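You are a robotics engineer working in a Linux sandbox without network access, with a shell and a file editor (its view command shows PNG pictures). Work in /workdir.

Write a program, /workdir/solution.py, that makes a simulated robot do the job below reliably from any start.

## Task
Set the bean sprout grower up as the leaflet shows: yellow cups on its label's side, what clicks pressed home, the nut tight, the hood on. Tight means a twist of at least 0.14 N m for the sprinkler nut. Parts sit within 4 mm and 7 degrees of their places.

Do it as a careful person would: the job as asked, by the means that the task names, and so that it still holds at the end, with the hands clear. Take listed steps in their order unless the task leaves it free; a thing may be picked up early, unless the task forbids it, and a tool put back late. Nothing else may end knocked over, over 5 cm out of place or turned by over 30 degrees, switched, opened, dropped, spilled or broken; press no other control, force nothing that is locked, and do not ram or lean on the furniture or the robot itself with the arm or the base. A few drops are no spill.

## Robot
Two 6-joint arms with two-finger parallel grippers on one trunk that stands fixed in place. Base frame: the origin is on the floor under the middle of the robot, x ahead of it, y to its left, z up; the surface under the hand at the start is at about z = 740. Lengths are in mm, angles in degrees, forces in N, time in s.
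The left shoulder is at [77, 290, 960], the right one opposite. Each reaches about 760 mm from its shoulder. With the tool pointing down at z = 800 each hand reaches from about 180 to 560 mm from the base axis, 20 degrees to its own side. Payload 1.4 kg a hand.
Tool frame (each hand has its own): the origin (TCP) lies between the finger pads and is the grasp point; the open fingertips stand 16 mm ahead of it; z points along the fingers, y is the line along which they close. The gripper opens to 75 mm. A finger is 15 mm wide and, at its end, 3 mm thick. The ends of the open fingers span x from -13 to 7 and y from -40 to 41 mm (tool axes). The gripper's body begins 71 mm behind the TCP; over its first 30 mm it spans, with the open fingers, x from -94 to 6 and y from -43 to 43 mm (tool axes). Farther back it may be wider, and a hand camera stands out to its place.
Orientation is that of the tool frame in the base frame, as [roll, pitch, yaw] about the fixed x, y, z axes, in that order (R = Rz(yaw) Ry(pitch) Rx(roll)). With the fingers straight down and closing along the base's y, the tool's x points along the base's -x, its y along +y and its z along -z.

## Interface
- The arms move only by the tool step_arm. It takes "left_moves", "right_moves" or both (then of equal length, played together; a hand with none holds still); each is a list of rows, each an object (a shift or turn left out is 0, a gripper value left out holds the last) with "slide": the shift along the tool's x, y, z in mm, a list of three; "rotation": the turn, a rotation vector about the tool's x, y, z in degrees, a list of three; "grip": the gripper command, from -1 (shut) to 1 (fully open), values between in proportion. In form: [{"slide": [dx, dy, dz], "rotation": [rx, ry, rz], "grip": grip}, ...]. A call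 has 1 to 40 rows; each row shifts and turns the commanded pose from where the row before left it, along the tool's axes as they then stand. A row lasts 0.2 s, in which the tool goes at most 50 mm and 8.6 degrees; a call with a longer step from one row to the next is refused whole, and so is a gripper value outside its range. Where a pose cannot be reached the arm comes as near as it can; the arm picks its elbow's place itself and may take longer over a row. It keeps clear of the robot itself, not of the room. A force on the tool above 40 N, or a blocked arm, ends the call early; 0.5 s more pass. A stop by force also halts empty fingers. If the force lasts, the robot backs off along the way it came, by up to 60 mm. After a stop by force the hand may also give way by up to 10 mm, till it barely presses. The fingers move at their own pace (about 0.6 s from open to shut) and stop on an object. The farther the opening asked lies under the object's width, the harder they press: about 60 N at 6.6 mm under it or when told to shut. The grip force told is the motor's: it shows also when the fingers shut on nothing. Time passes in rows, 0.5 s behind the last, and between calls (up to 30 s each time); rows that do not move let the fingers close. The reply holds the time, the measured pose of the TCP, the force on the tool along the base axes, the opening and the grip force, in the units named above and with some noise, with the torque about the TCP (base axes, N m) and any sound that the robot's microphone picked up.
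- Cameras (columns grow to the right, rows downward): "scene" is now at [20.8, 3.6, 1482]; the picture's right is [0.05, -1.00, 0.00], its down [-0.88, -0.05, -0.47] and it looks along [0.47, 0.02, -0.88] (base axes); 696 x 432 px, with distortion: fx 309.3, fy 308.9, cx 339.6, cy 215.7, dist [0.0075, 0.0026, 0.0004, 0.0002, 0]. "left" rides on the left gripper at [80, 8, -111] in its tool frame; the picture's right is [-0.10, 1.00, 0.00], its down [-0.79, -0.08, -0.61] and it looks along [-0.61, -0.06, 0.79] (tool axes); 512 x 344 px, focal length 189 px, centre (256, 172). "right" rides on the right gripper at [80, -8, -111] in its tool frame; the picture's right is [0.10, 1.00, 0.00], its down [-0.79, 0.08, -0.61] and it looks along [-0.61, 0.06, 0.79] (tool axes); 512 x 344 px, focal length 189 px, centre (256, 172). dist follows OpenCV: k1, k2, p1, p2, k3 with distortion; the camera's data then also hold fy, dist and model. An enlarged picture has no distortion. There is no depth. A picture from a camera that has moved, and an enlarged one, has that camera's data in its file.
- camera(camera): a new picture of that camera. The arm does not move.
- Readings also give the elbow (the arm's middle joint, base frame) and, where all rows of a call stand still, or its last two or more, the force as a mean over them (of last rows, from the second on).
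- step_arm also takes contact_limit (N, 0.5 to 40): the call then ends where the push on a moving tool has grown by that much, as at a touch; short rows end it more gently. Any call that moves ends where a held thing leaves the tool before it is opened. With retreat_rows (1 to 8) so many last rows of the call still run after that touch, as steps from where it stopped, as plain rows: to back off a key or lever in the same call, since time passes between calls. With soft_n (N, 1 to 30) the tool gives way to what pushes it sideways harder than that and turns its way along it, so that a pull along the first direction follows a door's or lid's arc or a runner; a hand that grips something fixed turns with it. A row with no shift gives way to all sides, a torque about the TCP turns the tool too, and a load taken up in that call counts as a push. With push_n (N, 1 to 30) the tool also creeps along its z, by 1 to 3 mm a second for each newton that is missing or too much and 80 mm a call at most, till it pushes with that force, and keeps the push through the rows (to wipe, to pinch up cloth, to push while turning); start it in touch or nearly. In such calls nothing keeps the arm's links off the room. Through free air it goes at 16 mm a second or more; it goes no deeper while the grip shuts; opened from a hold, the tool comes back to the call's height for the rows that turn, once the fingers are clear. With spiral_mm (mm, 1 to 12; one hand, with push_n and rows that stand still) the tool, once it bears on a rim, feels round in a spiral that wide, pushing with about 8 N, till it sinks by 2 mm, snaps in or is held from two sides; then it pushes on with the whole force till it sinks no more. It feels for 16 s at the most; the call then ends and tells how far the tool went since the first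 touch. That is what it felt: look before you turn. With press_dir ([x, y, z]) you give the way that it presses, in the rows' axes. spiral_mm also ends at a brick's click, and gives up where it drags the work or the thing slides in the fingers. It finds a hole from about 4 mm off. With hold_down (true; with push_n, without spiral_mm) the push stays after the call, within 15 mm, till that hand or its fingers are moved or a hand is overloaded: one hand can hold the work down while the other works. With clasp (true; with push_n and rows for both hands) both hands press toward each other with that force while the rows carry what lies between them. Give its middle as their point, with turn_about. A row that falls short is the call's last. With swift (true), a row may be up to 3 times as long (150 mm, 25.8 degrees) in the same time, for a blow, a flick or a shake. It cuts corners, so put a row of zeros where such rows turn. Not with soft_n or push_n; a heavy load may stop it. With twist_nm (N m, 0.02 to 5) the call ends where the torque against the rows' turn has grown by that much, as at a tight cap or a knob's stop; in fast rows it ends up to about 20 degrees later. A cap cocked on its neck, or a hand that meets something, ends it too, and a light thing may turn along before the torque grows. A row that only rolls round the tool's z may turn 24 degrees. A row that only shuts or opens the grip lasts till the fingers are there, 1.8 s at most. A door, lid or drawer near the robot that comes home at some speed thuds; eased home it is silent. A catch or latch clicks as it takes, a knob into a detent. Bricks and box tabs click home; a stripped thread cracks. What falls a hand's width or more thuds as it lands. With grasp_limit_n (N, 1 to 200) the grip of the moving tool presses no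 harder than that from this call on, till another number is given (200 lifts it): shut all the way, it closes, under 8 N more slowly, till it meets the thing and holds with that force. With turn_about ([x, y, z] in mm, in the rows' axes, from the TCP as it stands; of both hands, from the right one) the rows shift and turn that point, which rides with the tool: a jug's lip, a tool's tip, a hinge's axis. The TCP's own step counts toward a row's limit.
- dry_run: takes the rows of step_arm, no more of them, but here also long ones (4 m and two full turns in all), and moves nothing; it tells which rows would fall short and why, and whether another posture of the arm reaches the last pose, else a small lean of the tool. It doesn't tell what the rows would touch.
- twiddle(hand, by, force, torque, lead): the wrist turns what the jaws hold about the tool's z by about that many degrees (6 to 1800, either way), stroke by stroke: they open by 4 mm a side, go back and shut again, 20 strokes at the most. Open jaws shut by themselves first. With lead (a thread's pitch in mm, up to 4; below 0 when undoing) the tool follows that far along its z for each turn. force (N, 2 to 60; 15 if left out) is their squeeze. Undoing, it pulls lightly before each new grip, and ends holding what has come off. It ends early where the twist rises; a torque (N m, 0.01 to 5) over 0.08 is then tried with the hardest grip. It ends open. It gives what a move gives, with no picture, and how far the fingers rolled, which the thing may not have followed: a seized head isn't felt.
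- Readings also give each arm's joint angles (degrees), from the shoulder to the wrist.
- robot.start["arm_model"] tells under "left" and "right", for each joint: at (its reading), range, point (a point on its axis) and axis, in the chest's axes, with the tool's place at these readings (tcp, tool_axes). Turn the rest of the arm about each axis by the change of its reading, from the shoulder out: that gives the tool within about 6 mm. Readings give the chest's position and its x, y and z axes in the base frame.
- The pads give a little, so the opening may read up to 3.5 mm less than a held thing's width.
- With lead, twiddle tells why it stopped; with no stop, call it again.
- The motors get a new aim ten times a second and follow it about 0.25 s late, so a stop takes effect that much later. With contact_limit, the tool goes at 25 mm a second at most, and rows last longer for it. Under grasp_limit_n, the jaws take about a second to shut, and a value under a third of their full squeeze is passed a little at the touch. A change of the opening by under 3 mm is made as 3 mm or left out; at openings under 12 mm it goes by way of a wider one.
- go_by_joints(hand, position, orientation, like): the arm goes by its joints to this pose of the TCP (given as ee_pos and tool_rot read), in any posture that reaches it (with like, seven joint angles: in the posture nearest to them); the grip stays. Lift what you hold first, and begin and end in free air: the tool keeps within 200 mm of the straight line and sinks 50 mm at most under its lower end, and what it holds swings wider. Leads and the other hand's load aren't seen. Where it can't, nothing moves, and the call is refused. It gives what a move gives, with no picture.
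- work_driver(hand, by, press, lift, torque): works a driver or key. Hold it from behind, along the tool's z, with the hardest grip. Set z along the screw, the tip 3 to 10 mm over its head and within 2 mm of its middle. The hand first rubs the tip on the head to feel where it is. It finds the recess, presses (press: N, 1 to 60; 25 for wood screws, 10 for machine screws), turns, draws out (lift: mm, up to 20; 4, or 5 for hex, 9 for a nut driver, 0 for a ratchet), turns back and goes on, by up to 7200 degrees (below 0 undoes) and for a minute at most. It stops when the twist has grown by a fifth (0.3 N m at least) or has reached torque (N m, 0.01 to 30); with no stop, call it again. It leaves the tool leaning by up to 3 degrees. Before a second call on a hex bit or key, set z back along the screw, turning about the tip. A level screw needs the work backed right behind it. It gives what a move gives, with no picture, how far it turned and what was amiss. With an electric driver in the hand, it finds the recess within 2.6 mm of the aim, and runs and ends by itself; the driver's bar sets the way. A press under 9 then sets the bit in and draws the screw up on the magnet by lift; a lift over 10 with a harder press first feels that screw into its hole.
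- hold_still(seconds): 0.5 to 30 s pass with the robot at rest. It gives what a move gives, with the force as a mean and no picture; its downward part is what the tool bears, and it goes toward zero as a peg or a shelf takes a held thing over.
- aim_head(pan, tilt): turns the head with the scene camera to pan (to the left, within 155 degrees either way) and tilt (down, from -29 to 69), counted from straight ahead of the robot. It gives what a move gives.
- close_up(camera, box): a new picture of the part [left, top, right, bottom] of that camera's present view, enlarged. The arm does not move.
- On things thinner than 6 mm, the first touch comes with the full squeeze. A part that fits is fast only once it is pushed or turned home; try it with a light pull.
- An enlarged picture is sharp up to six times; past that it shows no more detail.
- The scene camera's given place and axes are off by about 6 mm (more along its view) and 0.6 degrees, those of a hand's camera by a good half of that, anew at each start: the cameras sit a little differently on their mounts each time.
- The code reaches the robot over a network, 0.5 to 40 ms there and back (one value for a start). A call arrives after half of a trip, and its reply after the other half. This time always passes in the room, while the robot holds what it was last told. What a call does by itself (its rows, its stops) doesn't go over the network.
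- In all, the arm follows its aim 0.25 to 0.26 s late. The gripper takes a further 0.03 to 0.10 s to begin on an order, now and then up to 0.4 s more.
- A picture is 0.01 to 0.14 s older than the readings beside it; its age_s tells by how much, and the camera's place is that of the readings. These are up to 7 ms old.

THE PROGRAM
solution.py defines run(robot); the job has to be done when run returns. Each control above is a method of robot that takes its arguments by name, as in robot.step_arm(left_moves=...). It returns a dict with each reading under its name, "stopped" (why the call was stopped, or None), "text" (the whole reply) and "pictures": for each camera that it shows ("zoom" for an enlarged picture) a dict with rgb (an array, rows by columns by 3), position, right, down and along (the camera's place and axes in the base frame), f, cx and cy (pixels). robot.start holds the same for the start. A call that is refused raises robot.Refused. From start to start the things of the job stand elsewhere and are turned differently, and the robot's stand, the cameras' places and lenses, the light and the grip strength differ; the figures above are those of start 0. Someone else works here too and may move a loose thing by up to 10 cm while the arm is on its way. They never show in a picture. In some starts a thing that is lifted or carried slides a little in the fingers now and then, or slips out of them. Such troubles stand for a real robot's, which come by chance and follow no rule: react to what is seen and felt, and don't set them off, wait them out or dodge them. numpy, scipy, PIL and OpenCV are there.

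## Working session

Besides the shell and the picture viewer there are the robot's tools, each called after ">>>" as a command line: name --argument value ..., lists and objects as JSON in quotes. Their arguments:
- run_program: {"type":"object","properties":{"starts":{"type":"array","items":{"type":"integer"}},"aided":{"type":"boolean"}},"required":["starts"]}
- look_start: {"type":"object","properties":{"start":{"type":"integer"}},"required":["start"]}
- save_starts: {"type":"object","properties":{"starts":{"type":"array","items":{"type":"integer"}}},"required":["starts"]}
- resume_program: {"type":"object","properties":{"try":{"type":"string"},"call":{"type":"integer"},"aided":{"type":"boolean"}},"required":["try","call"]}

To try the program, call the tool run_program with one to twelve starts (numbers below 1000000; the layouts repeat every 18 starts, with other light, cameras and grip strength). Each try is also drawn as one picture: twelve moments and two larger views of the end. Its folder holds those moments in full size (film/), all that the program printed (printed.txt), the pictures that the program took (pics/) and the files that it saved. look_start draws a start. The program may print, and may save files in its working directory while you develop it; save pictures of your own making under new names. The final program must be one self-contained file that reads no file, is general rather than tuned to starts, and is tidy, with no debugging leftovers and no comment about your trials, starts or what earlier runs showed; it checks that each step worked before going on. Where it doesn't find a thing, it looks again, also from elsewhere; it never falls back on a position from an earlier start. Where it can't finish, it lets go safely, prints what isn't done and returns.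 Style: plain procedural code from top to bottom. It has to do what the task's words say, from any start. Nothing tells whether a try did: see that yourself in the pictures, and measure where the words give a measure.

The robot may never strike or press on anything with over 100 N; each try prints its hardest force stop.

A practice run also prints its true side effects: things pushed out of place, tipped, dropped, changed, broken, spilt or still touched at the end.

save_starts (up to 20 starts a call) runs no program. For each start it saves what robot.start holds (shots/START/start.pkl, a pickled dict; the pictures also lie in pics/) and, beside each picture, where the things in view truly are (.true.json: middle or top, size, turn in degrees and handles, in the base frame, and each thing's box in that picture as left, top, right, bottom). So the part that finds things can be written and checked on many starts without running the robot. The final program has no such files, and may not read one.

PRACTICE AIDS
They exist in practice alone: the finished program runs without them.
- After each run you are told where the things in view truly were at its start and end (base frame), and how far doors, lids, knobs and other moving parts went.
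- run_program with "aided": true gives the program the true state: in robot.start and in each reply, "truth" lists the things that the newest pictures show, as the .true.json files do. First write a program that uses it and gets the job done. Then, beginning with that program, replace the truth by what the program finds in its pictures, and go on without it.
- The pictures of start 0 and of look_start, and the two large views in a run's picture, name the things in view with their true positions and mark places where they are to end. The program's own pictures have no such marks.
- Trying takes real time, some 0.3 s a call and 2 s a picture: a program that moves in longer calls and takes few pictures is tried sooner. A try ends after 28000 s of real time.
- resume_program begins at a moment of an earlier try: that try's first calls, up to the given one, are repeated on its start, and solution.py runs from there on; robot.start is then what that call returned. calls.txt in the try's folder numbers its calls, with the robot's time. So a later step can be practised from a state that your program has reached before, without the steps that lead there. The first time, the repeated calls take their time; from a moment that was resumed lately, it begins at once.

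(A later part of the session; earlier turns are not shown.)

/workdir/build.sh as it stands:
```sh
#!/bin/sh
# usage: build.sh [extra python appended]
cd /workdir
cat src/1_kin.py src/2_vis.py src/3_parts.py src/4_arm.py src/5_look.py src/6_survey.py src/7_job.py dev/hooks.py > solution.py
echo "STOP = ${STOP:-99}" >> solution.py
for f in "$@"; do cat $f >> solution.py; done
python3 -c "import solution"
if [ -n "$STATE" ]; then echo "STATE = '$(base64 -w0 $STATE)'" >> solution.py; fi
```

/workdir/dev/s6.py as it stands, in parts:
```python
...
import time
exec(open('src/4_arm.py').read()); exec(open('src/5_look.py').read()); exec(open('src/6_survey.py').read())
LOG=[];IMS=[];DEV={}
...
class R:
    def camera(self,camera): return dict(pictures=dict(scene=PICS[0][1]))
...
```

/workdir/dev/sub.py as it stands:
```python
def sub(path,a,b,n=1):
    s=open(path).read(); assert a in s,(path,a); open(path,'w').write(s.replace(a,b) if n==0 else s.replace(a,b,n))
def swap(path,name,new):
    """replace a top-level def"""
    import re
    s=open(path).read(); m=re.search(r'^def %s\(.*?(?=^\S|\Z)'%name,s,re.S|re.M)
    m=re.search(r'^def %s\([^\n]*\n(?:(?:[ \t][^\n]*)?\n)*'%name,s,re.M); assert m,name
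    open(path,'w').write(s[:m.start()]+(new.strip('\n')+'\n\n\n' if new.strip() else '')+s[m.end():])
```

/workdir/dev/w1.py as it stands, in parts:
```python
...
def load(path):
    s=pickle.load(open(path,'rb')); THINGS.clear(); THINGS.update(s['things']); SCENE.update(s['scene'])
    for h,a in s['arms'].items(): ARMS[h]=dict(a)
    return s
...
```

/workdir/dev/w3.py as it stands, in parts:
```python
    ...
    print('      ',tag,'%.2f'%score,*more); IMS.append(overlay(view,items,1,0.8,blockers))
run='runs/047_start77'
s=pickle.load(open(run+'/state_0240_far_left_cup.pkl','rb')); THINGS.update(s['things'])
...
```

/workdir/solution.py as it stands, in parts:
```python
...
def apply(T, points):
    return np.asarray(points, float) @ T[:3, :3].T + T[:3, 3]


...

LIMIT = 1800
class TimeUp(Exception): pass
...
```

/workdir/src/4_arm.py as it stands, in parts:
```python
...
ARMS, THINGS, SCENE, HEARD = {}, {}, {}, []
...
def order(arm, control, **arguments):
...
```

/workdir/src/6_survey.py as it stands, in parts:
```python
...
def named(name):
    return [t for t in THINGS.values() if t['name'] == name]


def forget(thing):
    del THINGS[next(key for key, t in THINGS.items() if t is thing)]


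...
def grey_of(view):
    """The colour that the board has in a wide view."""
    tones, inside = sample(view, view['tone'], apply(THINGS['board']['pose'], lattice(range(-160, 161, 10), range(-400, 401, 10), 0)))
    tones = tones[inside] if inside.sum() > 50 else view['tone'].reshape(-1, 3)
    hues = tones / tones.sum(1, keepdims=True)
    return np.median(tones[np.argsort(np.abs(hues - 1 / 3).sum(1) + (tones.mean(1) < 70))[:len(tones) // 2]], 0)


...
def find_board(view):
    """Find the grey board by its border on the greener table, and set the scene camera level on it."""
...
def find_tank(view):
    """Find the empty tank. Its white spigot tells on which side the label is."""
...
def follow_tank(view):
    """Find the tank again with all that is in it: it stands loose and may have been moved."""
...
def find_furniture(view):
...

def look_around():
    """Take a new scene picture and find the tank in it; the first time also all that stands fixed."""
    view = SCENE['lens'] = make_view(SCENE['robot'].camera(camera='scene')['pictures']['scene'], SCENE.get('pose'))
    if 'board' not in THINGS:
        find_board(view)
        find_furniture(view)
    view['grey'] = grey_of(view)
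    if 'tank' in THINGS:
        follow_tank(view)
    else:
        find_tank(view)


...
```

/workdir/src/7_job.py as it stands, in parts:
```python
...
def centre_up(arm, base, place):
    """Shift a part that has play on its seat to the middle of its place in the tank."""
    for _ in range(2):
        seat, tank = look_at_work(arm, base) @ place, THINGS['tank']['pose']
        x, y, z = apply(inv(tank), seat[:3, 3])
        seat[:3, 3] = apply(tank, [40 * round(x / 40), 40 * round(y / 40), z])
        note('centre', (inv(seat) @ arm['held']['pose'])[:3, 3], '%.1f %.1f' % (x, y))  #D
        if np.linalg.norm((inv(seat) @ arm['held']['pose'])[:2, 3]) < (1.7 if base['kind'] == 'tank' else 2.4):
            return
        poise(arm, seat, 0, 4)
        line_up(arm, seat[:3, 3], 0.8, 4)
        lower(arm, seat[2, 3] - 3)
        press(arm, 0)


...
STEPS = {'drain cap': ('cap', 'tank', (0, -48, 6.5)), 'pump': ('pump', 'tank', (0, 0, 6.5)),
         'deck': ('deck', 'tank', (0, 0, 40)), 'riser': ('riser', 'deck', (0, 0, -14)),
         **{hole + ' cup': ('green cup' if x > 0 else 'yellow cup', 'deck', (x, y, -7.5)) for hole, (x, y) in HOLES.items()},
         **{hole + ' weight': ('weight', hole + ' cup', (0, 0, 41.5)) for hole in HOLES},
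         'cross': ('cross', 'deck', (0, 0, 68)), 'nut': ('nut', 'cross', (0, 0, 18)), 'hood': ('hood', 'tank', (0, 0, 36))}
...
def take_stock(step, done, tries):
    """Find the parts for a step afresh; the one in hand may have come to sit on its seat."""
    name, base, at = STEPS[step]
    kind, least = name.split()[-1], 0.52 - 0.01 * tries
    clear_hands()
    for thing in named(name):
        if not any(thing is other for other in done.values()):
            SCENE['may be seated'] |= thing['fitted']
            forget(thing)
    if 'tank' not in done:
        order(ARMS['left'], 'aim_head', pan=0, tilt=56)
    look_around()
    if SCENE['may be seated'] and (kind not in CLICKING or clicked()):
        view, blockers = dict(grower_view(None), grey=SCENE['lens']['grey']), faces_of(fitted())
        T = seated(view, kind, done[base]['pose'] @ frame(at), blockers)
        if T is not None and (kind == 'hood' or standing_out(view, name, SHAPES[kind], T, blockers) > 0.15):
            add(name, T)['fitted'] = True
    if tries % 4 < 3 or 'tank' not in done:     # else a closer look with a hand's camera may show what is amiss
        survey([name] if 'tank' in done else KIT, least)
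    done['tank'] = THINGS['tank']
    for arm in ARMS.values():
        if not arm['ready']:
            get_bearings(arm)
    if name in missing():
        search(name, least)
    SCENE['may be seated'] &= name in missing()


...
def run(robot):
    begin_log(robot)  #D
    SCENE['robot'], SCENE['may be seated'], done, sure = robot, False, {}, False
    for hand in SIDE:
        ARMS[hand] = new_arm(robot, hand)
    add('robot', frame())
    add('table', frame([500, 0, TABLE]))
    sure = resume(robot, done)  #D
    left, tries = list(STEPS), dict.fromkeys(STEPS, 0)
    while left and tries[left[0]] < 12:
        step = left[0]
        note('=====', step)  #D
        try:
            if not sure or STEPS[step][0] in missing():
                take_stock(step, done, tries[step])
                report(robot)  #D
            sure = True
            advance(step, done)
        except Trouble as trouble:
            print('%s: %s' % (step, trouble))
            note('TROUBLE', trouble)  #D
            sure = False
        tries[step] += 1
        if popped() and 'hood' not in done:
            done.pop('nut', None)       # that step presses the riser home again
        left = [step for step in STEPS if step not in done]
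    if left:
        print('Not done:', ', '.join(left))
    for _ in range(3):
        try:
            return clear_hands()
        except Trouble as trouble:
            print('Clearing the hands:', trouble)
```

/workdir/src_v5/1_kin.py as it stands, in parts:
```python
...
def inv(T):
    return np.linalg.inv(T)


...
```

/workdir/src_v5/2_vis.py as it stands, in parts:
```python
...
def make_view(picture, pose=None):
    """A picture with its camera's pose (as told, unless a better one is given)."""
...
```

```bash
cd /workdir && cat > /tmp/p.py <<'EOF'
exec(open('/workdir/dev/sub.py').read())
swap('src/6_survey.py','look_around','''def look_around(pan):
    """Take a new scene picture and find the tank in it; till it is found, also aim the head and find all that stands fixed."""
    if 'tank' in THINGS:
        view = SCENE['lens'] = make_view(SCENE['robot'].camera(camera='scene')['pictures']['scene'], SCENE['pose'])
        view['grey'] = grey_of(view)
        return follow_tank(view)
    for thing in named('board') + named('basket') + named('leaflet'):
        forget(thing)
    order(ARMS['left'], 'aim_head', pan=pan, tilt=56)
    view = SCENE['lens'] = make_view(SCENE['robot'].camera(camera='scene')['pictures']['scene'])
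    find_board(view)
    find_furniture(view)
    view['grey'] = grey_of(view)
    find_tank(view)
''')
sub('src/7_job.py',"""    if 'tank' not in done:
        order(ARMS['left'], 'aim_head', pan=0, tilt=56)
    look_around()
""","""    look_around((0, 6, -6)[tries % 3])
""")
EOF
python3 /tmp/p.py; ls runs/047_start79; cat runs/047_start79/printed.txt; grep -E "stroke|thread" runs/047_start7[3489]/trace.txt runs/047_start8*/trace.txt runs/047_start93/trace.txt | cut -d/ -f2,3 | sed 's/trace.txt://; s/047_start//' | cut -c1-130 | grep -v "thread" | awk '{print}' | head -150
```

```text
calls.txt
film
film.png
fits.pkl
lag.txt
pics
printed.txt
solution.py
state_0108_drain_cap.pkl
state_0141_pump.pkl
state_0177_deck.pkl
state_0206_riser.pkl
state_0249_far_left_cup.pkl
state_0277_far_right_cup.pkl
state_0309_near_left_cup.pkl
state_0336_near_right_cup.pkl
state_0363_far_left_weight.pkl
state_0390_far_right_weight.pkl
state_0417_near_left_weight.pkl
state_0444_near_right_weight.pkl
state_0522_cross.pkl
state_0572_nuton.pkl
state_0744_nut.pkl
state_0769_hood.pkl
trace.txt
v001_board.jpg
v002_basket.jpg
v003_leaflet.jpg
v004_tank.jpg
v005_hood.jpg
v006_deck.jpg
v007_cup.jpg
v008_cup.jpg
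v009_cup.jpg
v010_cup.jpg
v011_cross.jpg
v012_riser.jpg
v013_weight.jpg
v014_weight.jpg
v015_weight.jpg
v016_weight.jpg
v017_pump.jpg
v018_pump.jpg
v019_nut.jpg
v020_cap.jpg
v021_mount.jpg
v022_sight.jpg
v023_sight.jpg
v024_mount.jpg
v025_sight.jpg
v026_sight.jpg
v027_cap.jpg
v028_sight.jpg
v029_near.jpg
v030_load.jpg
v031_retank.jpg
v032_cap.jpg
v033_cap.jpg
v034_sight.jpg
v035_near.jpg
v036_load.jpg
v037_load.jpg
v038_load.jpg
v039_load.jpg
v040_sight.jpg
v041_sight.jpg
v042_load.jpg
v043_load.jpg
v044_base.jpg
v045_sight.jpg
v046_load.jpg
v047_base.jpg
v048_sight.jpg
v049_placed.jpg
v050_sight.jpg
v051_near.jpg
v052_load.jpg
v053_load.jpg
v054_sight.jpg
v055_sight.jpg
v056_load.jpg
v057_base.jpg
v058_sight.jpg
v059_load.jpg
v060_base.jpg
v061_sight.jpg
v062_placed.jpg
v063_sight.jpg
v064_near.jpg
v065_load.jpg
v066_load.jpg
v067_sight.jpg
v068_sight.jpg
v069_load.jpg
v070_base.jpg
v071_sight.jpg
v072_load.jpg
v073_base.jpg
v074_sight.jpg
v075_load.jpg
v076_base.jpg
v077_sight.jpg
v078_placed.jpg
v079_sight.jpg
v080_near.jpg
v081_load.jpg
v082_load.jpg
v083_sight.jpg
v084_sight.jpg
v085_load.jpg
v086_base.jpg
v087_sight.jpg
v088_load.jpg
v089_base.jpg
v090_sight.jpg
v091_placed.jpg
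v092_sight.jpg
v093_near.jpg
v094_load.jpg
v095_load.jpg
v096_sight.jpg
v097_sight.jpg
v098_load.jpg
v099_base.jpg
v100_sight.jpg
v101_load.jpg
v102_base.jpg
v103_sight.jpg
v104_load.jpg
v105_base.jpg
v106_sight.jpg
v107_placed.jpg
v108_sight.jpg
v109_near.jpg
v110_load.jpg
v111_load.jpg
v112_sight.jpg
v113_sight.jpg
v114_load.jpg
v115_base.jpg
v116_sight.jpg
v117_load.jpg
v118_base.jpg
v119_sight.jpg
v120_placed.jpg
v121_sight.jpg
v122_near.jpg
v123_load.jpg
v124_load.jpg
v125_sight.jpg
v126_sight.jpg
v127_load.jpg
v128_base.jpg
v129_sight.jpg
v130_load.jpg
v131_base.jpg
v132_sight.jpg
v133_placed.jpg
v134_sight.jpg
v135_near.jpg
v136_load.jpg
v137_load.jpg
v138_sight.jpg
v139_sight.jpg
v140_load.jpg
v141_base.jpg
v142_sight.jpg
v143_load.jpg
v144_base.jpg
v145_sight.jpg
v146_placed.jpg
v147_sight.jpg
v148_near.jpg
v149_load.jpg
v150_load.jpg
v151_sight.jpg
v152_sight.jpg
v153_load.jpg
v154_base.jpg
v155_sight.jpg
v156_load.jpg
v157_base.jpg
v158_sight.jpg
v159_placed.jpg
v160_sight.jpg
v161_near.jpg
v162_load.jpg
v163_load.jpg
v164_sight.jpg
v165_sight.jpg
v166_load.jpg
v167_base.jpg
v168_sight.jpg
v169_load.jpg
v170_base.jpg
v171_sight.jpg
v172_placed.jpg
v173_sight.jpg
v174_near.jpg
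v175_load.jpg
v176_load.jpg
v177_sight.jpg
v178_sight.jpg
v179_load.jpg
v180_base.jpg
v181_sight.jpg
v182_load.jpg
v183_base.jpg
v184_sight.jpg
v185_placed.jpg
v186_sight.jpg
v187_near.jpg
v188_load.jpg
v189_load.jpg
v190_sight.jpg
v191_sight.jpg
v192_load.jpg
v193_base.jpg
v194_sight.jpg
v195_load.jpg
v196_base.jpg
v197_sight.jpg
v198_placed.jpg
v199_sight.jpg
v200_near.jpg
v201_load.jpg
v202_load.jpg
v203_sight.jpg
v204_sight.jpg
v205_load.jpg
v206_base.jpg
v207_sight.jpg
v208_load.jpg
v209_base.jpg
v210_sight.jpg
v211_load.jpg
v212_base.jpg
v213_sight.jpg
v214_load.jpg
v215_base.jpg
v216_sight.jpg
v217_load.jpg
v218_base.jpg
v219_sight.jpg
v220_placed.jpg
v221_sight.jpg
v222_near.jpg
v223_load.jpg
v224_load.jpg
v225_sight.jpg
v226_sight.jpg
v227_load.jpg
v228_base.jpg
v229_sight.jpg
v230_load.jpg
v231_base.jpg
v232_sight.jpg
v233_load.jpg
v234_base.jpg
v235_sight.jpg
v236_placed.jpg
v237_sight.jpg
v238_nut.jpg
v239_cross.jpg
v240_nut.jpg
v241_cross.jpg
v242_nut.jpg
v243_cross.jpg
v244_nut.jpg
v245_cross.jpg
v246_nut.jpg
v247_cross.jpg
v248_nut.jpg
v249_cross.jpg
v250_nut.jpg
v251_cross.jpg
v252_nut.jpg
v253_cross.jpg
v254_nut.jpg
v255_cross.jpg
v256_nut.jpg
v257_cross.jpg
v258_nut.jpg
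v259_cross.jpg
v260_nut.jpg
v261_cross.jpg
v262_nut.jpg
v263_cross.jpg
v264_nut.jpg
v265_cross.jpg
v266_nut.jpg
v267_cross.jpg
v268_nut.jpg
v269_cross.jpg
v270_nut.jpg
v271_cross.jpg
v272_nut.jpg
v273_cross.jpg
v274_sight.jpg
v275_nut.jpg
v276_cross.jpg
v277_sight.jpg
v278_nut.jpg
v279_cross.jpg
v280_sight.jpg
v281_nut.jpg
v282_cross.jpg
v283_sight.jpg
v284_nut.jpg
v285_cross.jpg
v286_sight.jpg
v287_near.jpg
v288_load.jpg
v289_scenetank.jpg
v290_scenehood.jpg
v291_scenetank.jpg
v292_scenehood.jpg
v293_scenetank.jpg
v294_scenehood.jpg
v295_scenetank.jpg
v296_placed.jpg
drain cap: no free way for the right arm
73/[480 752s] strokes left 20 40.5 162.0
73/[491 780s] stroke 5 by 125 squeeze 6.0 w 27.9  0.08
73/[498 796s] stroke 21 by 141 squeeze 6.0 w 27.6  0.08
73/[505 812s] stroke 28 by 148 squeeze 6.0 w 27.7  0.08
73/[512 828s] stroke 37 by 156 squeeze 6.0 w 29.6  0.06
73/[522 848s] stroke 24 by 144 squeeze 6.0 w 29.4  0.06
73/[529 864s] stroke 24 by 144 squeeze 6.0 w 27.9  0.05
73/[536 880s] stroke 22 by 141 squeeze 6.0 w 27.4  0.04
73/[546 900s] stroke 27 by 146 squeeze 6.0 w 29.1  0.04
73/[553 916s] stroke 26 by 147 squeeze 6.0 w 29.4  0.09
73/[562 935s] stroke 23 by 143 squeeze 6.0 w 29.3  0.05
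73/[570 952s] stroke 23 by 143 squeeze 6.0 w 28.1  0.02
73/[577 969s] stroke 23 by 142 squeeze 6.0 w 27.6  0.04
73/[584 984s] stroke 27 by 147 squeeze 6.0 w 27.7  0.05
73/[591 1000s] stroke 36 by 156 squeeze 6.0 w 29.6  0.08
73/[601 1020s] stroke 24 by 145 squeeze 6.0 w 29.3  0.08
73/[608 1037s] stroke 23 by 144 squeeze 6.0 w 27.9  0.09
73/[619 1057s] stroke 21 by 137 squeeze 6.0 w 29.1 the held thing left the tool; the comma 0.06
73/[629 1076s] stroke 17 by 67 squeeze 20.0 w 27.2 the torque grew by the amount asked; th 0.09
73/[641 1095s] stroke 19 by 44 squeeze 20.0 w 27.2 the torque grew by the amount asked; th 0.05
73/[650 1112s] stroke 34 by 36 squeeze 14.0 w 28.1  0.0
73/[660 1125s] stroke 5 by 8 squeeze 14.0 w 28.9  0.13
74/[580 914s] strokes left 20 45.0 162.0
74/[589 938s] stroke 29 by 144 squeeze 6.0 w 27.6  0.1
74/[596 954s] stroke 32 by 148 squeeze 6.0 w 27.6  0.06
74/[603 970s] stroke 41 by 156 squeeze 6.0 w 29.5  0.05
74/[611 986s] stroke 29 by 144 squeeze 6.0 w 29.4  0.08
74/[619 1003s] stroke 28 by 143 squeeze 6.0 w 27.8  0.09
74/[627 1020s] stroke 25 by 140 squeeze 6.0 w 27.6  0.06
74/[634 1036s] stroke 32 by 148 squeeze 6.0 w 27.6  0.08
74/[641 1052s] stroke 41 by 156 squeeze 6.0 w 29.5  0.07
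74/[650 1070s] stroke 28 by 143 squeeze 6.0 w 29.1  0.06
74/[660 1090s] stroke 27 by 142 squeeze 6.0 w 28.1  0.09
74/[669 1108s] stroke 26 by 141 squeeze 6.0 w 27.4  0.04
74/[676 1124s] stroke 32 by 147 squeeze 6.0 w 28.9  0.05
74/[683 1140s] stroke 30 by 146 squeeze 6.0 w 29.7  0.06
74/[690 1155s] stroke 30 by 145 squeeze 6.0 w 29.4  0.12
74/[697 1171s] stroke 28 by 143 squeeze 6.0 w 27.8  0.09
74/[704 1187s] stroke 25 by 140 squeeze 6.0 w 27.8  0.16
74/[712 1204s] stroke 33 by 148 squeeze 6.0 w 27.4 the held thing left the tool; the comma 0.04
74/[723 1222s] stroke 26 by 27 squeeze 20.0 w 27.1 the torque grew by the amount asked; the -0.01
74/[732 1233s] stroke 41 by 3 squeeze 20.0 w 27.4 the torque grew by the amount asked; the 0.1
74/[743 1257s] stroke 37 by 71 squeeze 14.0 w 27.8  0.15
74/[751 1268s] stroke 37 by 4 squeeze 14.0 w 29.2  0.13
78/[514 788s] strokes right 50 78.0 96.0
78/[521 804s] stroke 68 by 85 squeeze 6.0 w 29.2  0.1
78/[529 819s] stroke 54 by 71 squeeze 6.0 w 28.1  0.08
78/[537 834s] stroke 71 by 88 squeeze 6.0 w 27.7  0.07
78/[547 851s] stroke 52 by 69 squeeze 6.0 w 29.6  0.06
78/[557 868s] stroke 57 by 74 squeeze 6.0 w 27.7  0.09
78/[564 882s] stroke 61 by 78 squeeze 6.0 w 29.2  0.11
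78/[571 896s] stroke 55 by 71 squeeze 6.0 w 29.2  0.09
78/[580 912s] stroke 56 by 72 squeeze 6.0 w 27.7  0.08
78/[587 925s] stroke 55 by 72 squeeze 6.0 w 29.6  0.14
78/[594 938s] stroke 56 by 72 squeeze 6.0 w 27.7  0.06
78/[601 952s] stroke 61 by 78 squeeze 6.0 w 29.2  0.09
78/[611 969s] stroke 55 by 72 squeeze 6.0 w 29.2  0.08
78/[621 986s] stroke 60 by 76 squeeze 6.0 w 28.1  0.09
78/[631 1002s] stroke 53 by 69 squeeze 6.0 w 28.9  0.06
78/[638 1017s] stroke 69 by 85 squeeze 6.0 w 27.7  0.07
78/[647 1032s] stroke 60 by 77 squeeze 6.0 w 29.2  0.1
78/[655 1047s] stroke 56 by 72 squeeze 6.0 w 29.2  0.09
78/[664 1062s] stroke 57 by 73 squeeze 6.0 w 27.7  0.08
78/[674 1080s] stroke 52 by 69 squeeze 6.0 w 29.6  0.09
78/[681 1093s] stroke 56 by 73 squeeze 6.0 w 27.7  0.1
78/[689 1108s] stroke 60 by 78 squeeze 6.0 w 29.2  0.08
78/[699 1125s] stroke 55 by 72 squeeze 6.0 w 27.7  0.09
78/[709 1142s] stroke 69 by 86 squeeze 6.0 w 28.1  0.09
78/[717 1156s] stroke 53 by 70 squeeze 6.0 w 28.5  0.09
78/[724 1171s] stroke 73 by 90 squeeze 6.0 w 27.7  0.09
78/[731 1185s] stroke 59 by 76 squeeze 6.0 w 29.2  0.08
78/[738 1198s] stroke 55 by 72 squeeze 6.0 w 28.9  0.09
78/[748 1215s] stroke 57 by 73 squeeze 6.0 w 27.7  0.07
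78/[758 1231s] stroke 53 by 69 squeeze 6.0 w 29.6  0.09
78/[767 1246s] stroke 56 by 73 squeeze 6.0 w 27.7  0.06
78/[775 1261s] stroke 60 by 77 squeeze 6.0 w 29.6  0.08
78/[783 1276s] stroke 56 by 73 squeeze 6.0 w 27.7  0.1
78/[790 1290s] stroke 68 by 85 squeeze 6.0 w 28.9  0.16
78/[798 1304s] stroke 67 by 63 squeeze 20.0 w 26.9 the torque grew by the amount asked; t 0.06
78/[807 1318s] stroke 66 by 29 squeeze 20.0 w 26.9 the torque grew by the amount asked; th 0.03
78/[816 1338s] stroke 61 by 66 squeeze 14.0 w 29.2  0.11
78/[824 1351s] stroke 73 by 8 squeeze 14.0 w 27.3  0.12
79/[572 938s] strokes right 20 105.0 150.0
79/[581 958s] stroke 102 by 145 squeeze 6.0 w 29.0  0.06
79/[588 974s] stroke 99 by 142 squeeze 6.0 w 27.6  0.08
79/[595 990s] stroke 98 by 141 squeeze 6.0 w 27.6  0.07
79/[602 1007s] stroke 105 by 149 squeeze 6.0 w 29.0  0.05
79/[609 1024s] stroke 101 by 144 squeeze 6.0 w 29.4  0.06
79/[616 1039s] stroke 99 by 142 squeeze 6.0 w 29.4  0.06
79/[623 1055s] stroke 100 by 143 squeeze 6.0 w 27.6  0.05
79/[630 1071s] stroke 98 by 141 squeeze 6.0 w 27.6  0.1
79/[638 1089s] stroke 69 by 113 squeeze 6.0 w 29.4  0.05
79/[645 1105s] stroke 100 by 144 squeeze 6.0 w 29.4  0.07
79/[652 1121s] stroke 99 by 142 squeeze 6.0 w 27.6  0.05
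79/[659 1138s] stroke 98 by 142 squeeze 6.0 w 27.6  0.07
79/[666 1154s] stroke 104 by 148 squeeze 6.0 w 29.4  0.07
79/[673 1170s] stroke 101 by 144 squeeze 6.0 w 29.4  0.02
79/[681 1187s] stroke 100 by 143 squeeze 6.0 w 29.4  0.06
79/[688 1203s] stroke 100 by 143 squeeze 6.0 w 27.6  0.05
79/[696 1220s] stroke 98 by 130 squeeze 6.0 w 27.6 the held thing left the tool; the comm 0.01
79/[707 1236s] stroke 90 by 5 squeeze 20.0 w 29.0 the torque grew by the amount asked; th 0.0
79/[718 1252s] stroke 88 by 66 squeeze 20.0 w 27.3 the torque grew by the amount asked; t 0.06
79/[729 1274s] stroke 90 by 54 squeeze 14.0 w 29.4  0.09
79/[738 1286s] stroke 74 by 5 squeeze 14.0 w 29.0  0.06
81/[548 872s] strokes right 20 109.5 162.0
81/[556 891s] stroke 102 by 153 squeeze 6.0 w 29.4  0.09
81/[563 907s] stroke 92 by 143 squeeze 6.0 w 29.1  0.06
81/[571 924s] stroke 91 by 143 squeeze 6.0 w 28.0  0.09
81/[578 940s] stroke 90 by 141 squeeze 6.0 w 27.7  0.1
81/[585 956s] stroke 96 by 147 squeeze 6.0 w 29.4  0.07
81/[592 972s] stroke 94 by 145 squeeze 6.0 w 29.7  0.07
81/[599 987s] stroke 93 by 144 squeeze 6.0 w 29.4  0.08
81/[607 1004s] stroke 92 by 144 squeeze 6.0 w 27.7  0.07
81/[615 1021s] stroke 90 by 141 squeeze 6.0 w 27.7  0.05
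81/[623 1038s] stroke 96 by 147 squeeze 6.0 w 29.4  0.07
81/[630 1054s] stroke 93 by 144 squeeze 6.0 w 29.4  0.06
81/[637 1070s] stroke 92 by 143 squeeze 6.0 w 29.1  0.1
81/[645 1087s] stroke 91 by 142 squeeze 6.0 w 27.7  0.09
81/[652 1103s] stroke 90 by 141 squeeze 6.0 w 27.7  0.06
81/[661 1121s] stroke 96 by 147 squeeze 6.0 w 29.4  0.08
81/[668 1138s] stroke 94 by 145 squeeze 6.0 w 29.4  0.13
81/[678 1155s] stroke 92 by 65 squeeze 6.0 w 27.7 the held thing left the tool; the comm -0.06
81/[686 1167s] stroke 96 by 41 squeeze 20.0 w 27.2 the torque grew by the amount asked; t 0.06
81/[697 1183s] stroke 78 by 44 squeeze 20.0 w 27.2 the torque grew by the amount asked; t 0.07
81/[707 1205s] stroke 93 by 56 squeeze 14.0 w 27.4  0.11
81/[715 1217s] stroke 85 by 14 squeeze 14.0 w 27.4  0.11
81/[723 1228s] stroke 74 by 3 squeeze 14.0 w 27.4  0.09
83/[663 1022s] strokes right 40 90.0 114.0
83/[673 1039s] stroke 75 by 98 squeeze 6.0 w 29.4  0.09
83/[680 1054s] stroke 85 by 107 squeeze 6.0 w 27.9  0.07
83/[687 1069s] stroke 84 by 106 squeeze 6.0 w 29.1  0.07
83/[695 1086s] stroke 86 by 109 squeeze 6.0 w 29.3  0.09
83/[702 1101s] stroke 84 by 107 squeeze 6.0 w 27.4  0.08
83/[709 1117s] stroke 89 by 112 squeeze 6.0 w 29.5  0.09
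83/[716 1132s] stroke 85 by 108 squeeze 6.0 w 27.7  0.08
83/[725 1150s] stroke 83 by 105 squeeze 6.0 w 29.1  0.07
83/[732 1166s] stroke 87 by 110 squeeze 6.0 w 29.3  0.09
83/[742 1184s] stroke 84 by 107 squeeze 6.0 w 27.4  0.1
83/[750 1202s] stroke 89 by 112 squeeze 6.0 w 29.5  0.09
83/[760 1221s] stroke 85 by 108 squeeze 6.0 w 28.1  0.1
83/[767 1236s] stroke 83 by 107 squeeze 6.0 w 29.1  0.09
83/[777 1255s] stroke 86 by 109 squeeze 6.0 w 29.3  0.1
83/[787 1273s] stroke 84 by 107 squeeze 6.0 w 27.4  0.08
83/[797 1292s] stroke 90 by 112 squeeze 6.0 w 29.4  0.07
83/[804 1307s] stroke 85 by 107 squeeze 6.0 w 27.9  0.11
83/[811 1322s] stroke 83 by 106 squeeze 6.0 w 29.1  0.1
83/[818 1338s] stroke 87 by 109 squeeze 6.0 w 29.3  0.09
83/[825 1352s] stroke 84 by 107 squeeze 6.0 w 27.4  0.07
83/[833 1370s] stroke 89 by 113 squeeze 6.0 w 29.5  0.05
83/[840 1385s] stroke 85 by 109 squeeze 6.0 w 29.3  0.09
```

```bash
cd /workdir && cat > dev/st.py <<'EOF'
import pickle,glob,sys,numpy as np
np.set_printoptions(precision=1,suppress=True,linewidth=200)
A=[]
for r in sorted(glob.glob('runs/%s_start*'%sys.argv[1])):
    f=glob.glob(r+'/state_*near_right_weight.pkl')
    if not f: continue
    d=pickle.load(open(f[0],'rb'))['done']; T=np.linalg.inv(d['tank']['pose']); row=[]
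    for k in ['deck']+[a+' '+b+' '+c for c in ('cup','weight') for a in ('far','near') for b in ('left','right')]:
        p=(T@d[k]['pose'])[:2,3]; row+=list(p-40*np.round(p/40))
    print(r[-2:],np.array(row)); A.append(row)
print('  ',np.mean(A,0))
EOF
python3 dev/st.py 047; grep -h -E "centre|placed|=====" runs/047_start79/trace.txt | sed -n 8,48p | cut -c1-100
```

```text
73 [-0.7  0.9 -0.7  1.2 -1.2 -0.5 -1.   0.4 -0.8 -0.2 -1.8 -0.6 -1.8 -0.5 -2.1  0.   0.4  0.1]
74 [-0.5  0.1  0.5  0.5 -0.1  1.1 -0.4  0.1 -1.8 -0.6 -1.4 -0.3 -1.3 -0.1 -1.9  1.5 -2.1 -1.4]
76 [-0.6 -0.2  0.3 -1.4 -0.1  0.3 -1.3  1.2 -0.3 -0.4 -0.4  0.7  0.7 -0.5 -1.   1.2 -0.  -0.2]
78 [ 0.9  0.2 -0.3  0.9  1.   0.2 -1.3  0.4 -1.  -0.6 -0.3  0.8  1.5 -1.7 -2.5 -0.2  0.1  0.5]
79 [-0.4  0.1 -0.7 -0.8  0.4  1.1 -0.1  0.3 -0.7 -0.3 -2.1  1.5  0.1 -0.7 -2.6  1.3 -0.  -1.5]
81 [-0.1 -0.1 -2.   0.5  0.   1.2 -1.1 -0.7 -1.3  0.1 -1.7 -1.6 -0.9  1.3 -2.3  0.6  0.  -0.2]
83 [ 0.2 -0.8 -2.2  0.2  1.7  0.8 -0.8 -0.8 -1.1 -0.6 -0.2 -0.5 -0.8  0.2 -1.3 -1.  -2.1 -1.1]
86 [-0.1  0.1  1.1  0.3 -0.6 -0.4 -0.7  0.4 -0.8 -0.7  1.1 -1.5  0.7 -1.2 -1.5 -1.  -1.9 -2.9]
87 [ 0.   0.   1.  -0.4  0.7  0.8 -0.7  0.3 -0.8 -0.3 -0.7  0.4  0.3  1.3 -1.6  1.5 -1.  -0.7]
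93 [-0.8 -0.8 -0.7  0.3 -1.6 -0.4  0.3  0.2 -0.9 -0.  -1.3 -0.8  0.   0.3  0.7  0.6 -0.6 -0.6]
   [-0.2 -0.1 -0.4  0.1  0.   0.4 -0.7  0.2 -1.  -0.4 -0.9 -0.2 -0.1 -0.2 -1.6  0.5 -0.7 -0.8]
[173 258s] centre [ 0.03 -1.17  1.65] 0.0 0.0
[177 262s] v078 placed 0.80 [-0.09 -0.92  1.25] [-0.14 -0.06 -0.22]
[177 262s] ===== riser
[206 301s] v091 placed 0.79 [0.54 0.17 0.54] [-0.03 -0.03 -0.01]
[206 301s] ===== far left cup
[236 346s] centre [ 0.43 -2.85  0.57] 38.8 41.4
[245 358s] centre [1.65 0.15 6.33] 38.8 40.9
[249 362s] v107 placed 0.88 [ 0.54 -1.63  0.27] [ 0.66 -0.23  0.36]
[249 362s] ===== far right cup
[273 400s] centre [-0.24  1.36 -0.03] 39.7 -39.1
[277 404s] v120 placed 0.80 [ 0.65  0.18 -0.63] [-0.22 -0.63 -0.12]
[277 404s] ===== near left cup
[305 449s] centre [-0.2   0.43 -0.19] -40.7 39.8
[309 453s] v133 placed 0.85 [ 0.64  0.54 -0.26] [ 0.12  0.22 -0.6 ]
[309 453s] ===== near right cup
[332 490s] centre [-0.06 -1.11 -0.94] -40.4 -40.0
[336 495s] v146 placed 0.80 [-0.39 -0.33  0.15] [0.16 0.24 0.31]
[336 495s] ===== far left weight
[359 549s] centre [-1.43  1.63  0.1 ] 39.5 40.6
[363 553s] v159 placed 0.75 [-1.33  2.28  0.06] [ 0.76  0.81 -0.29]
[363 553s] ===== far right weight
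[386 600s] centre [0.6  0.46 0.97] 40.1 -39.3
[390 604s] v172 placed 0.76 [-0.26 -1.76  1.49] [-1.01  1.33  0.38]
[390 604s] ===== near left weight
[413 646s] centre [-0.14 -2.07  0.85] -40.3 40.4
[417 650s] v185 placed 0.87 [-2.5   1.01  0.39] [ 0.52  1.26 -0.73]
[417 650s] ===== near right weight
[440 688s] centre [-1.18  1.13  0.74] -40.8 -40.4
[444 692s] v198 placed 0.77 [ 0.68 -1.16  0.33] [-0.25  0.3   0.07]
[444 692s] ===== cross
[522 861s] v220 placed 0.80 [ 1.53 -1.37 -1.1 ] [0.47 0.75 0.3 ]
[522 861s] ===== nut
[572 938s] v236 placed 0.79 [ 1.02  0.46 -1.85] [ 0.32 -0.33 28.2 ]
[744 1293s] ===== hood
[769 1328s] v296 placed 0.67 [ 1.32 -2.32 -2.95] [-0.53 -0.53 -0.94]
```

```bash
cd /workdir && cat > /tmp/p.py <<'EOF'
exec(open('/workdir/dev/sub.py').read())
sub('src/7_job.py',"""        seat[:3, 3] = apply(tank, [40 * round(x / 40), 40 * round(y / 40), z])
""","""        seat[:3, 3] = apply(tank, [40 * round(x / 40) + 1, 40 * round(y / 40), z])      # parts show 1 mm farther off than they are
""")
EOF
python3 /tmp/p.py; STATE=runs/047_start77/state_0240_far_left_cup.pkl ./build.sh; sed -i 's/^LIMIT = 1800/LIMIT = 700/' solution.py
```

```text
(no output)
```

>>> resume_program --try "047_start77" --call 240

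```text
start 77: the program crashed; ended at 345 s after 0 calls; force stops 0; side effects: none; picture: runs/048_start77/film.png
truly, at the start (base frame, mm): cup deck middle [480.0, 225.0, 764.0], turned -90.0 degrees; soybean cup middle [440.0, 475.0, 767.0], turned -102.0 degrees; bean weight middle [305.0, 155.0, 764.0], turned -90.0 degrees; soybean cup middle [305.0, -160.0, 776.0], turned -90.0 degrees; bean weight middle [261.0, 84.0, 764.0], turned -13.0 degrees; mung bean cup middle [305.0, -250.0, 776.0], turned -90.0 degrees; bean weight middle [347.0, 15.0, 764.0], turned 179.0 degrees; mung bean cup middle [286.0, 460.0, 767.0], turned -140.0 degrees; bean weight middle [287.0, -79.0, 764.0], turned 81.0 degrees; sprinkler cross middle [305.0, -355.0, 762.0], turned -90.0 degrees; smoked hood middle [480.0, -222.0, 813.0], turned -90.0 degrees; drain cap middle [547.0, -409.0, 759.0], turned -165.0 degrees; water pump middle [574.0, 348.0, 764.0], turned -45.0 degrees; riser pipe middle [450.0, 362.0, 802.0], turned -90.0 degrees; sprinkler nut middle [566.0, -353.0, 756.0], turned -134.0 degrees; grey sprouter board middle [420.0, 0.0, 754.0], turned -90.0 degrees
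truly, at the end (base frame, mm): cup deck middle [479.0, 0.0, 804.0], turned -90.0 degrees; soybean cup middle [441.0, 478.0, 767.0], turned -104.0 degrees; bean weight middle [305.0, 155.0, 764.0], turned -90.0 degrees; soybean cup middle [305.0, -160.0, 776.0], turned -90.0 degrees; bean weight middle [261.0, 84.0, 764.0], turned -13.0 degrees; mung bean cup middle [519.0, 40.0, 809.0], turned -88.0 degrees; bean weight middle [347.0, 15.0, 764.0], turned 179.0 degrees; mung bean cup middle [393.0, 442.0, 768.0], turned -131.0 degrees; bean weight middle [287.0, -79.0, 764.0], turned 81.0 degrees; smoked hood middle [480.0, -222.0, 813.0], turned -90.0 degrees; drain cap middle [480.0, -48.0, 765.0], turned -174.0 degrees; water pump middle [480.0, 0.0, 770.0], turned -90.0 degrees; riser pipe middle [480.0, 0.0, 829.0], turned -127.0 degrees; sprouter tank middle [480.0, 0.0, 774.0], turned -90.0 degrees; grey sprouter board middle [420.0, 0.0, 754.0], turned -90.0 degrees; sprouter leaflet middle [757.0, 7.0, 873.0], turned -78.0 degrees
Traceback (most recent call last):
  File "solution.py", line 2088, in run
    try: _run(robot)
         ~~~~^^^^^^^
  File "solution.py", line 1978, in run
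    advance(step, done)
    ~~~~~~~^^^^^^^^^^^^
  File "solution.py", line 1949, in advance
    thing = sitting[0] if sitting else fit(name, places)
                                       ~~~^^^^^^^^^^^^^^
  File "solution.py", line 1641, in fit
    kind, loose, (base, place) = name.split()[-1], [t for t in named(name) if not t['fitted']], places[0]
                                                                                                ~~~~~~^^^
IndexError: list index out of range
```

```bash
cd /workdir && cat > /tmp/p.py <<'EOF'
exec(open('/workdir/dev/sub.py').read())
sub('src/7_job.py',"""    left, tries = list(STEPS), dict.fromkeys(STEPS, 0)
    while left and tries[left[0]] < 12:
""","""    tries = dict.fromkeys(STEPS, 0)
    while (left := [step for step in STEPS if step not in done]) and tries[left[0]] < 12:
""")
sub('src/7_job.py',"""        left = [step for step in STEPS if step not in done]
    if left:""","""    if left:""")
EOF
python3 /tmp/p.py; STATE=runs/047_start77/state_0240_far_left_cup.pkl ./build.sh; sed -i 's/^LIMIT = 1800/LIMIT = 700/' solution.py
```

```text
(no output)
```

>>> resume_program --try "047_start77" --call 240

```text
start 77: the program ran to its end; ended at 701 s after 233 calls; force stops 0; side effects: sprout weight0 is still touched; picture: runs/049_start77/film.png
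truly, at the start (base frame, mm): cup deck middle [480.0, 225.0, 764.0], turned -90.0 degrees; soybean cup middle [440.0, 475.0, 767.0], turned -102.0 degrees; bean weight middle [305.0, 155.0, 764.0], turned -90.0 degrees; soybean cup middle [305.0, -160.0, 776.0], turned -90.0 degrees; bean weight middle [261.0, 84.0, 764.0], turned -13.0 degrees; mung bean cup middle [305.0, -250.0, 776.0], turned -90.0 degrees; bean weight middle [347.0, 15.0, 764.0], turned 179.0 degrees; mung bean cup middle [286.0, 460.0, 767.0], turned -140.0 degrees; bean weight middle [287.0, -79.0, 764.0], turned 81.0 degrees; sprinkler cross middle [305.0, -355.0, 762.0], turned -90.0 degrees; smoked hood middle [480.0, -222.0, 813.0], turned -90.0 degrees; drain cap middle [547.0, -409.0, 759.0], turned -165.0 degrees; water pump middle [574.0, 348.0, 764.0], turned -45.0 degrees; riser pipe middle [450.0, 362.0, 802.0], turned -90.0 degrees; sprinkler nut middle [566.0, -353.0, 756.0], turned -134.0 degrees; grey sprouter board middle [420.0, 0.0, 754.0], turned -90.0 degrees
truly, at the end (base frame, mm): cup deck middle [479.0, 0.0, 804.0], turned -90.0 degrees; soybean cup middle [438.0, 41.0, 809.0], turned -165.0 degrees; bean weight middle [435.0, -37.0, 869.0], turned -102.0 degrees; soybean cup middle [440.0, -41.0, 809.0], turned -78.0 degrees; bean weight middle [439.0, 40.0, 837.0], turned 5.0 degrees; mung bean cup middle [518.0, 39.0, 809.0], turned -88.0 degrees; bean weight middle [517.0, 40.0, 837.0], turned -166.0 degrees; mung bean cup middle [519.0, -40.0, 809.0], turned 7.0 degrees; bean weight middle [519.0, -40.0, 837.0], turned 58.0 degrees; sprinkler cross middle [305.0, -355.0, 762.0], turned -90.0 degrees; smoked hood middle [480.0, -222.0, 813.0], turned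 -90.0 degrees; water pump middle [480.0, 0.0, 770.0], turned -90.0 degrees; riser pipe middle [480.0, 0.0, 829.0], turned -127.0 degrees; sprinkler nut middle [566.0, -353.0, 756.0], turned -134.0 degrees; sprouter tank middle [480.0, 0.0, 774.0], turned -90.0 degrees; grey sprouter board middle [420.0, 0.0, 754.0], turned -90.0 degrees
far right cup: no hand can take the green cup
dev time limit
```

```bash
cd /workdir; grep -E "TROUBLE|=====|move|plan|cup 0|width|REPLY" runs/049_start77/trace.txt | head -40 | cut -c1-180
```

```text
[240 0s] ===== far right cup
[250 354s] v002 cup 0.46 [413.54 418.51 766.96] tilt 86 depth -8.9 raw 0.46 sup 0.46 col 0.95
[254 364s] v003 cup 0.71 [415.7  421.86 769.63] tilt 92 depth -3.5 raw 0.71 sup 0.61 col 0.95
[254 364s] plan left green cup cost inf lean 35 [415.7  421.86 769.63]
[254 364s] move left green cup inf None None
[254 364s] move right green cup inf None None
[254 364s] TROUBLE no hand can take the green cup
[254 364s] ===== far right cup
[263 372s] v005 cup 0.69 [412.13 415.   771.52] tilt 94 depth -21.0 raw 0.69 sup 0.71 col 0.97
[263 372s] plan left green cup cost inf lean 35 [412.13 415.   771.52]
[263 372s] move left green cup 275 (np.int64(60), 0, np.int64(60), 12, np.float64(262.75434470528126)) [351.89 533.51 784.  ]
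[263 372s] move right green cup inf None None
[273 393s] width 53.5
[280 407s] ===== far right cup
[289 415s] v010 cup 0.77 [363.21 541.45 739.85] tilt 0 depth -22.1 raw 0.77 sup 0.72 col 0.91
[289 415s] plan left green cup cost 80 lean 35 [363.21 541.45 739.85]
[296 428s] width 53.5
[315 454s] ===== near left cup
[315 454s] plan left yellow cup cost 50 lean 20 [440.09 467.92 739.72]
[321 469s] width 52.8
[340 491s] ===== near right cup
[340 491s] plan right yellow cup cost 50 lean 20 [ 306.48 -157.57  749.07]
[348 508s] width 52.8
[373 536s] ===== far left weight
[373 536s] plan left weight cost 106 lean 30 [348.64  15.07 749.74]
[382 566s] width 16.4
[407 593s] ===== far right weight
[407 593s] plan right weight cost 104 lean 25 [288.9  -77.62 749.94]
[415 618s] width 16.8
[434 639s] ===== near left weight
[434 639s] plan left weight cost 104 lean 20 [263.02  83.01 749.92]
[444 661s] width 16.4
[464 684s] ===== near right weight
[464 684s] plan left weight cost 104 lean 25 [306.58 152.75 750.11]
[470 695s] width 16.8
```

```bash
cd /workdir && for s in 79 86; do grep -B9 -A14 -m1 "TROUBLE no free" runs/047_start$s/trace.txt | grep -v -E "chi|miss" | cut -c1-170; echo; done
```

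```text
[47 80s] v029 near 0.88 [-0.34 -0.39  0.39] [ 0.94  0.74 -5.64]
[51 85s] width 18.9
[53 86s] v030 load 0.62 [-0.73 -1.16 -0.43] [ 0.31 -0.1  -0.65] [0.23 0.12 0.35 3.81 0.25 3.66] 18.5 27.2
[53 86s] travel right [473.95 -99.38 801.45] len 558 lack 20.1
[53 86s] TROUBLE no free way for the right arm
[53 86s] ===== drain cap
[58 93s] travel right [ 559.62 -426.19  786.56] len 5 lack 0.0
[63 101s] travel right [ 230. -480. 1020.] len 389 lack 0.0
[66 105s] v031 retank 0.54 [ 0.71 -0.1  -0.15] -0.09979107614184166
[69 105s] v032 cap 0.68 [ 572.07 -419.34  749.11] tilt 0 depth -2.2 raw 0.87 sup 0.83 col 0.52
[69 105s] search ['cap'] right [ 350. -330.  950.] -135.92974876777575 34.95 155.62
[69 105s] travel right [ 350. -330.  950.] len 204 lack 0.0
[72 115s] v033 cap 0.84 [ 566.62 -418.72  749.01] tilt 0 depth -3.0 raw 0.84 sup 0.82 col 0.99
[72 115s] grip right cap lean -10 yaw 235 110 cost 228 102 85
[72 115s] plan right cap cost 228 lean 10 [ 566.62 -418.72  749.01]
[72 115s] travel right [ 561.83 -425.75  809.37] len 305 lack 0.0
[74 126s] v034 sight 0.86 [ 0.08 -1.6   0.58] [-0.25 -0.27  5.14] [4.6  4.17 2.88 1.13 1.16 2.09]

[44 67s] v028 near 0.87 [0.73 1.32 0.44] [ 3.63 -1.81 -5.06]
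[48 72s] width 18.8
[50 74s] v029 load 0.45 [ 0.49  0.87 -0.36] [0.08 0.16 1.25] [0.33 0.12 0.5  1.76 0.35 3.6 ] 18.8 26.6
[51 74s] v030 load 0.48 [-0.28 -0.44  1.04] [ 2.43  0.93 -3.57] [0.36 0.18 0.56 2.11 0.49 4.49] 18.8 26.6
[51 74s] travel right [475.01 -97.22 806.73] len 522 lack 16.4
[51 74s] TROUBLE no free way for the right arm
[51 74s] ===== drain cap
[56 81s] travel right [ 497.88 -438.37  790.39] len 9 lack 0.0
[61 89s] travel right [ 230. -480. 1020.] len 336 lack 0.0
[64 92s] v031 retank 0.55 [ 0.1  -0.12 -0.3 ] -0.019094767247579497
[67 92s] v032 cap 0.89 [ 503.95 -440.77  748.79] tilt 0 depth -3.3 raw 0.89 sup 0.85 col 1.00
[67 92s] grip right cap lean 25 yaw 25 325 cost 174 91 83
[67 92s] plan right cap cost 174 lean 25 [ 503.95 -440.77  748.79]
[67 92s] travel right [ 485.15 -449.46  805.32] len 338 lack 0.0
[69 101s] v033 sight 0.90 [-0.52  1.6  -0.34] [-0.64  0.61 -0.35] [4.4  4.27 2.75 1.13 1.19 2.09]
[71 104s] v034 near 0.92 [ 0.11 -0.55  0.89] [ 3.18 -0.51 -3.9 ]
```

```bash
cd /workdir && for s in 86 93; do grep -B7 -A12 -m1 "TROUBLE the nut and" runs/047_start$s/trace.txt | grep -v -E "chi|miss" | cut -c1-170; echo; done
```

```text
[708 1178s] LAG [ 31.48  43.13  66.05  51.8   -6.95 -17.16] [ 32.57  47.78  60.01  61.85 -15.81 -47.06] ['t: 1178.5', 'stops so far: 1', 'stopped in row 16 (right hand): 
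[708 1178s] REPLY step_arm stopped in row 16 (right hand): the torque grew by the amount asked; the commanded pose is now the measured one []
[709 1179s] stroke 83 by 70 squeeze 22.0 w 27.1 the torque grew by the amount asked; t 0.07
[713 1185s] v280 sight 0.41 [ 0.96 -0.22  0.55] [-0.04 -0.41  0.07] [2.87 2.63 2.39 0.47 0.49 0.69]
[714 1185s] v281 nut 0.66 [ 0.43 -0.58  0.14] -26.008087087349942
[714 1185s] v282 cross 0.34 [ 1.61 -0.56  0.66] 18.289750770316555
[714 1185s] TROUBLE the nut and the cross are not seen on the riser
[714 1185s] ===== nut
[718 1190s] travel right [ 230. -480. 1020.] len 535 lack 1.6
[721 1195s] v283 retank 0.55 [ 0.28 -0.32 -0.2 ] 0.09572518411694654
[722 1195s] v284 scenetank 0.59 [ 0.47 -0.26 -0.99] [-0.01 -0.01  0.03]
[722 1195s] v285 placed 0.78 [-0.6  -1.09 -8.43] [-0.18  0.26 16.05]
[724 1195s] checkpoint nuton
[724 1195s] strokes right 20 111.0 162.0
[724 1195s] travel right [481.08 -68.98 923.62] len 492 lack 0.0
[726 1202s] v286 sight 0.51 [-2.29  4.83  0.09] [0.66 0.51 0.29] [3.04 2.77 2.39 0.46 0.49 0.69]
[728 1204s] v287 nut 0.79 [ 0.32 -0.31 -0.12] 10.25947467960921

[642 1061s] v260 cross 0.68 [-0.13  0.06  0.7 ] 59.5011049460566
[642 1061s] thread 4.59 gap 4.55 skew 59.9 {} rel 0
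[646 1071s] stroke 21 by 142 squeeze 6.0 w 27.5  0.05
[650 1078s] v261 nut 0.78 [-0.15  0.1  -0.99] 63.52700520329724
[650 1078s] v262 cross 0.35 [ 0.1  -0.87 -0.74] 144.5712678180116
[650 1078s] TROUBLE the nut and the cross are not seen on the riser
[650 1078s] ===== nut
[651 1080s] travel left [ 230.  480. 1020.] len 565 lack 0.1
[656 1087s] v263 retank 0.52 [ 0.11 -0.1  -0.01] 0.2434227288762772
[657 1087s] v264 scenetank 0.53 [ 0.07 -0.   -0.12] [-0.01 -0.01  0.01]
[657 1087s] v265 placed 0.83 [ 1.87 -0.94 -6.99] [-0.19  0.19  2.22]
[659 1087s] checkpoint nuton
[659 1087s] strokes left 20 40.5 162.0
[660 1090s] travel left [417.62  -8.32 925.07] len 531 lack 0.0
[662 1096s] v266 sight 0.40 [ 0.38 -0.28  0.06] [-0.31 -0.17 -0.01] [2.9  2.94 2.36 0.48 0.49 0.7 ]
[664 1098s] v267 nut 0.75 [-1.15  0.39  1.93] 63.82004347977183
```

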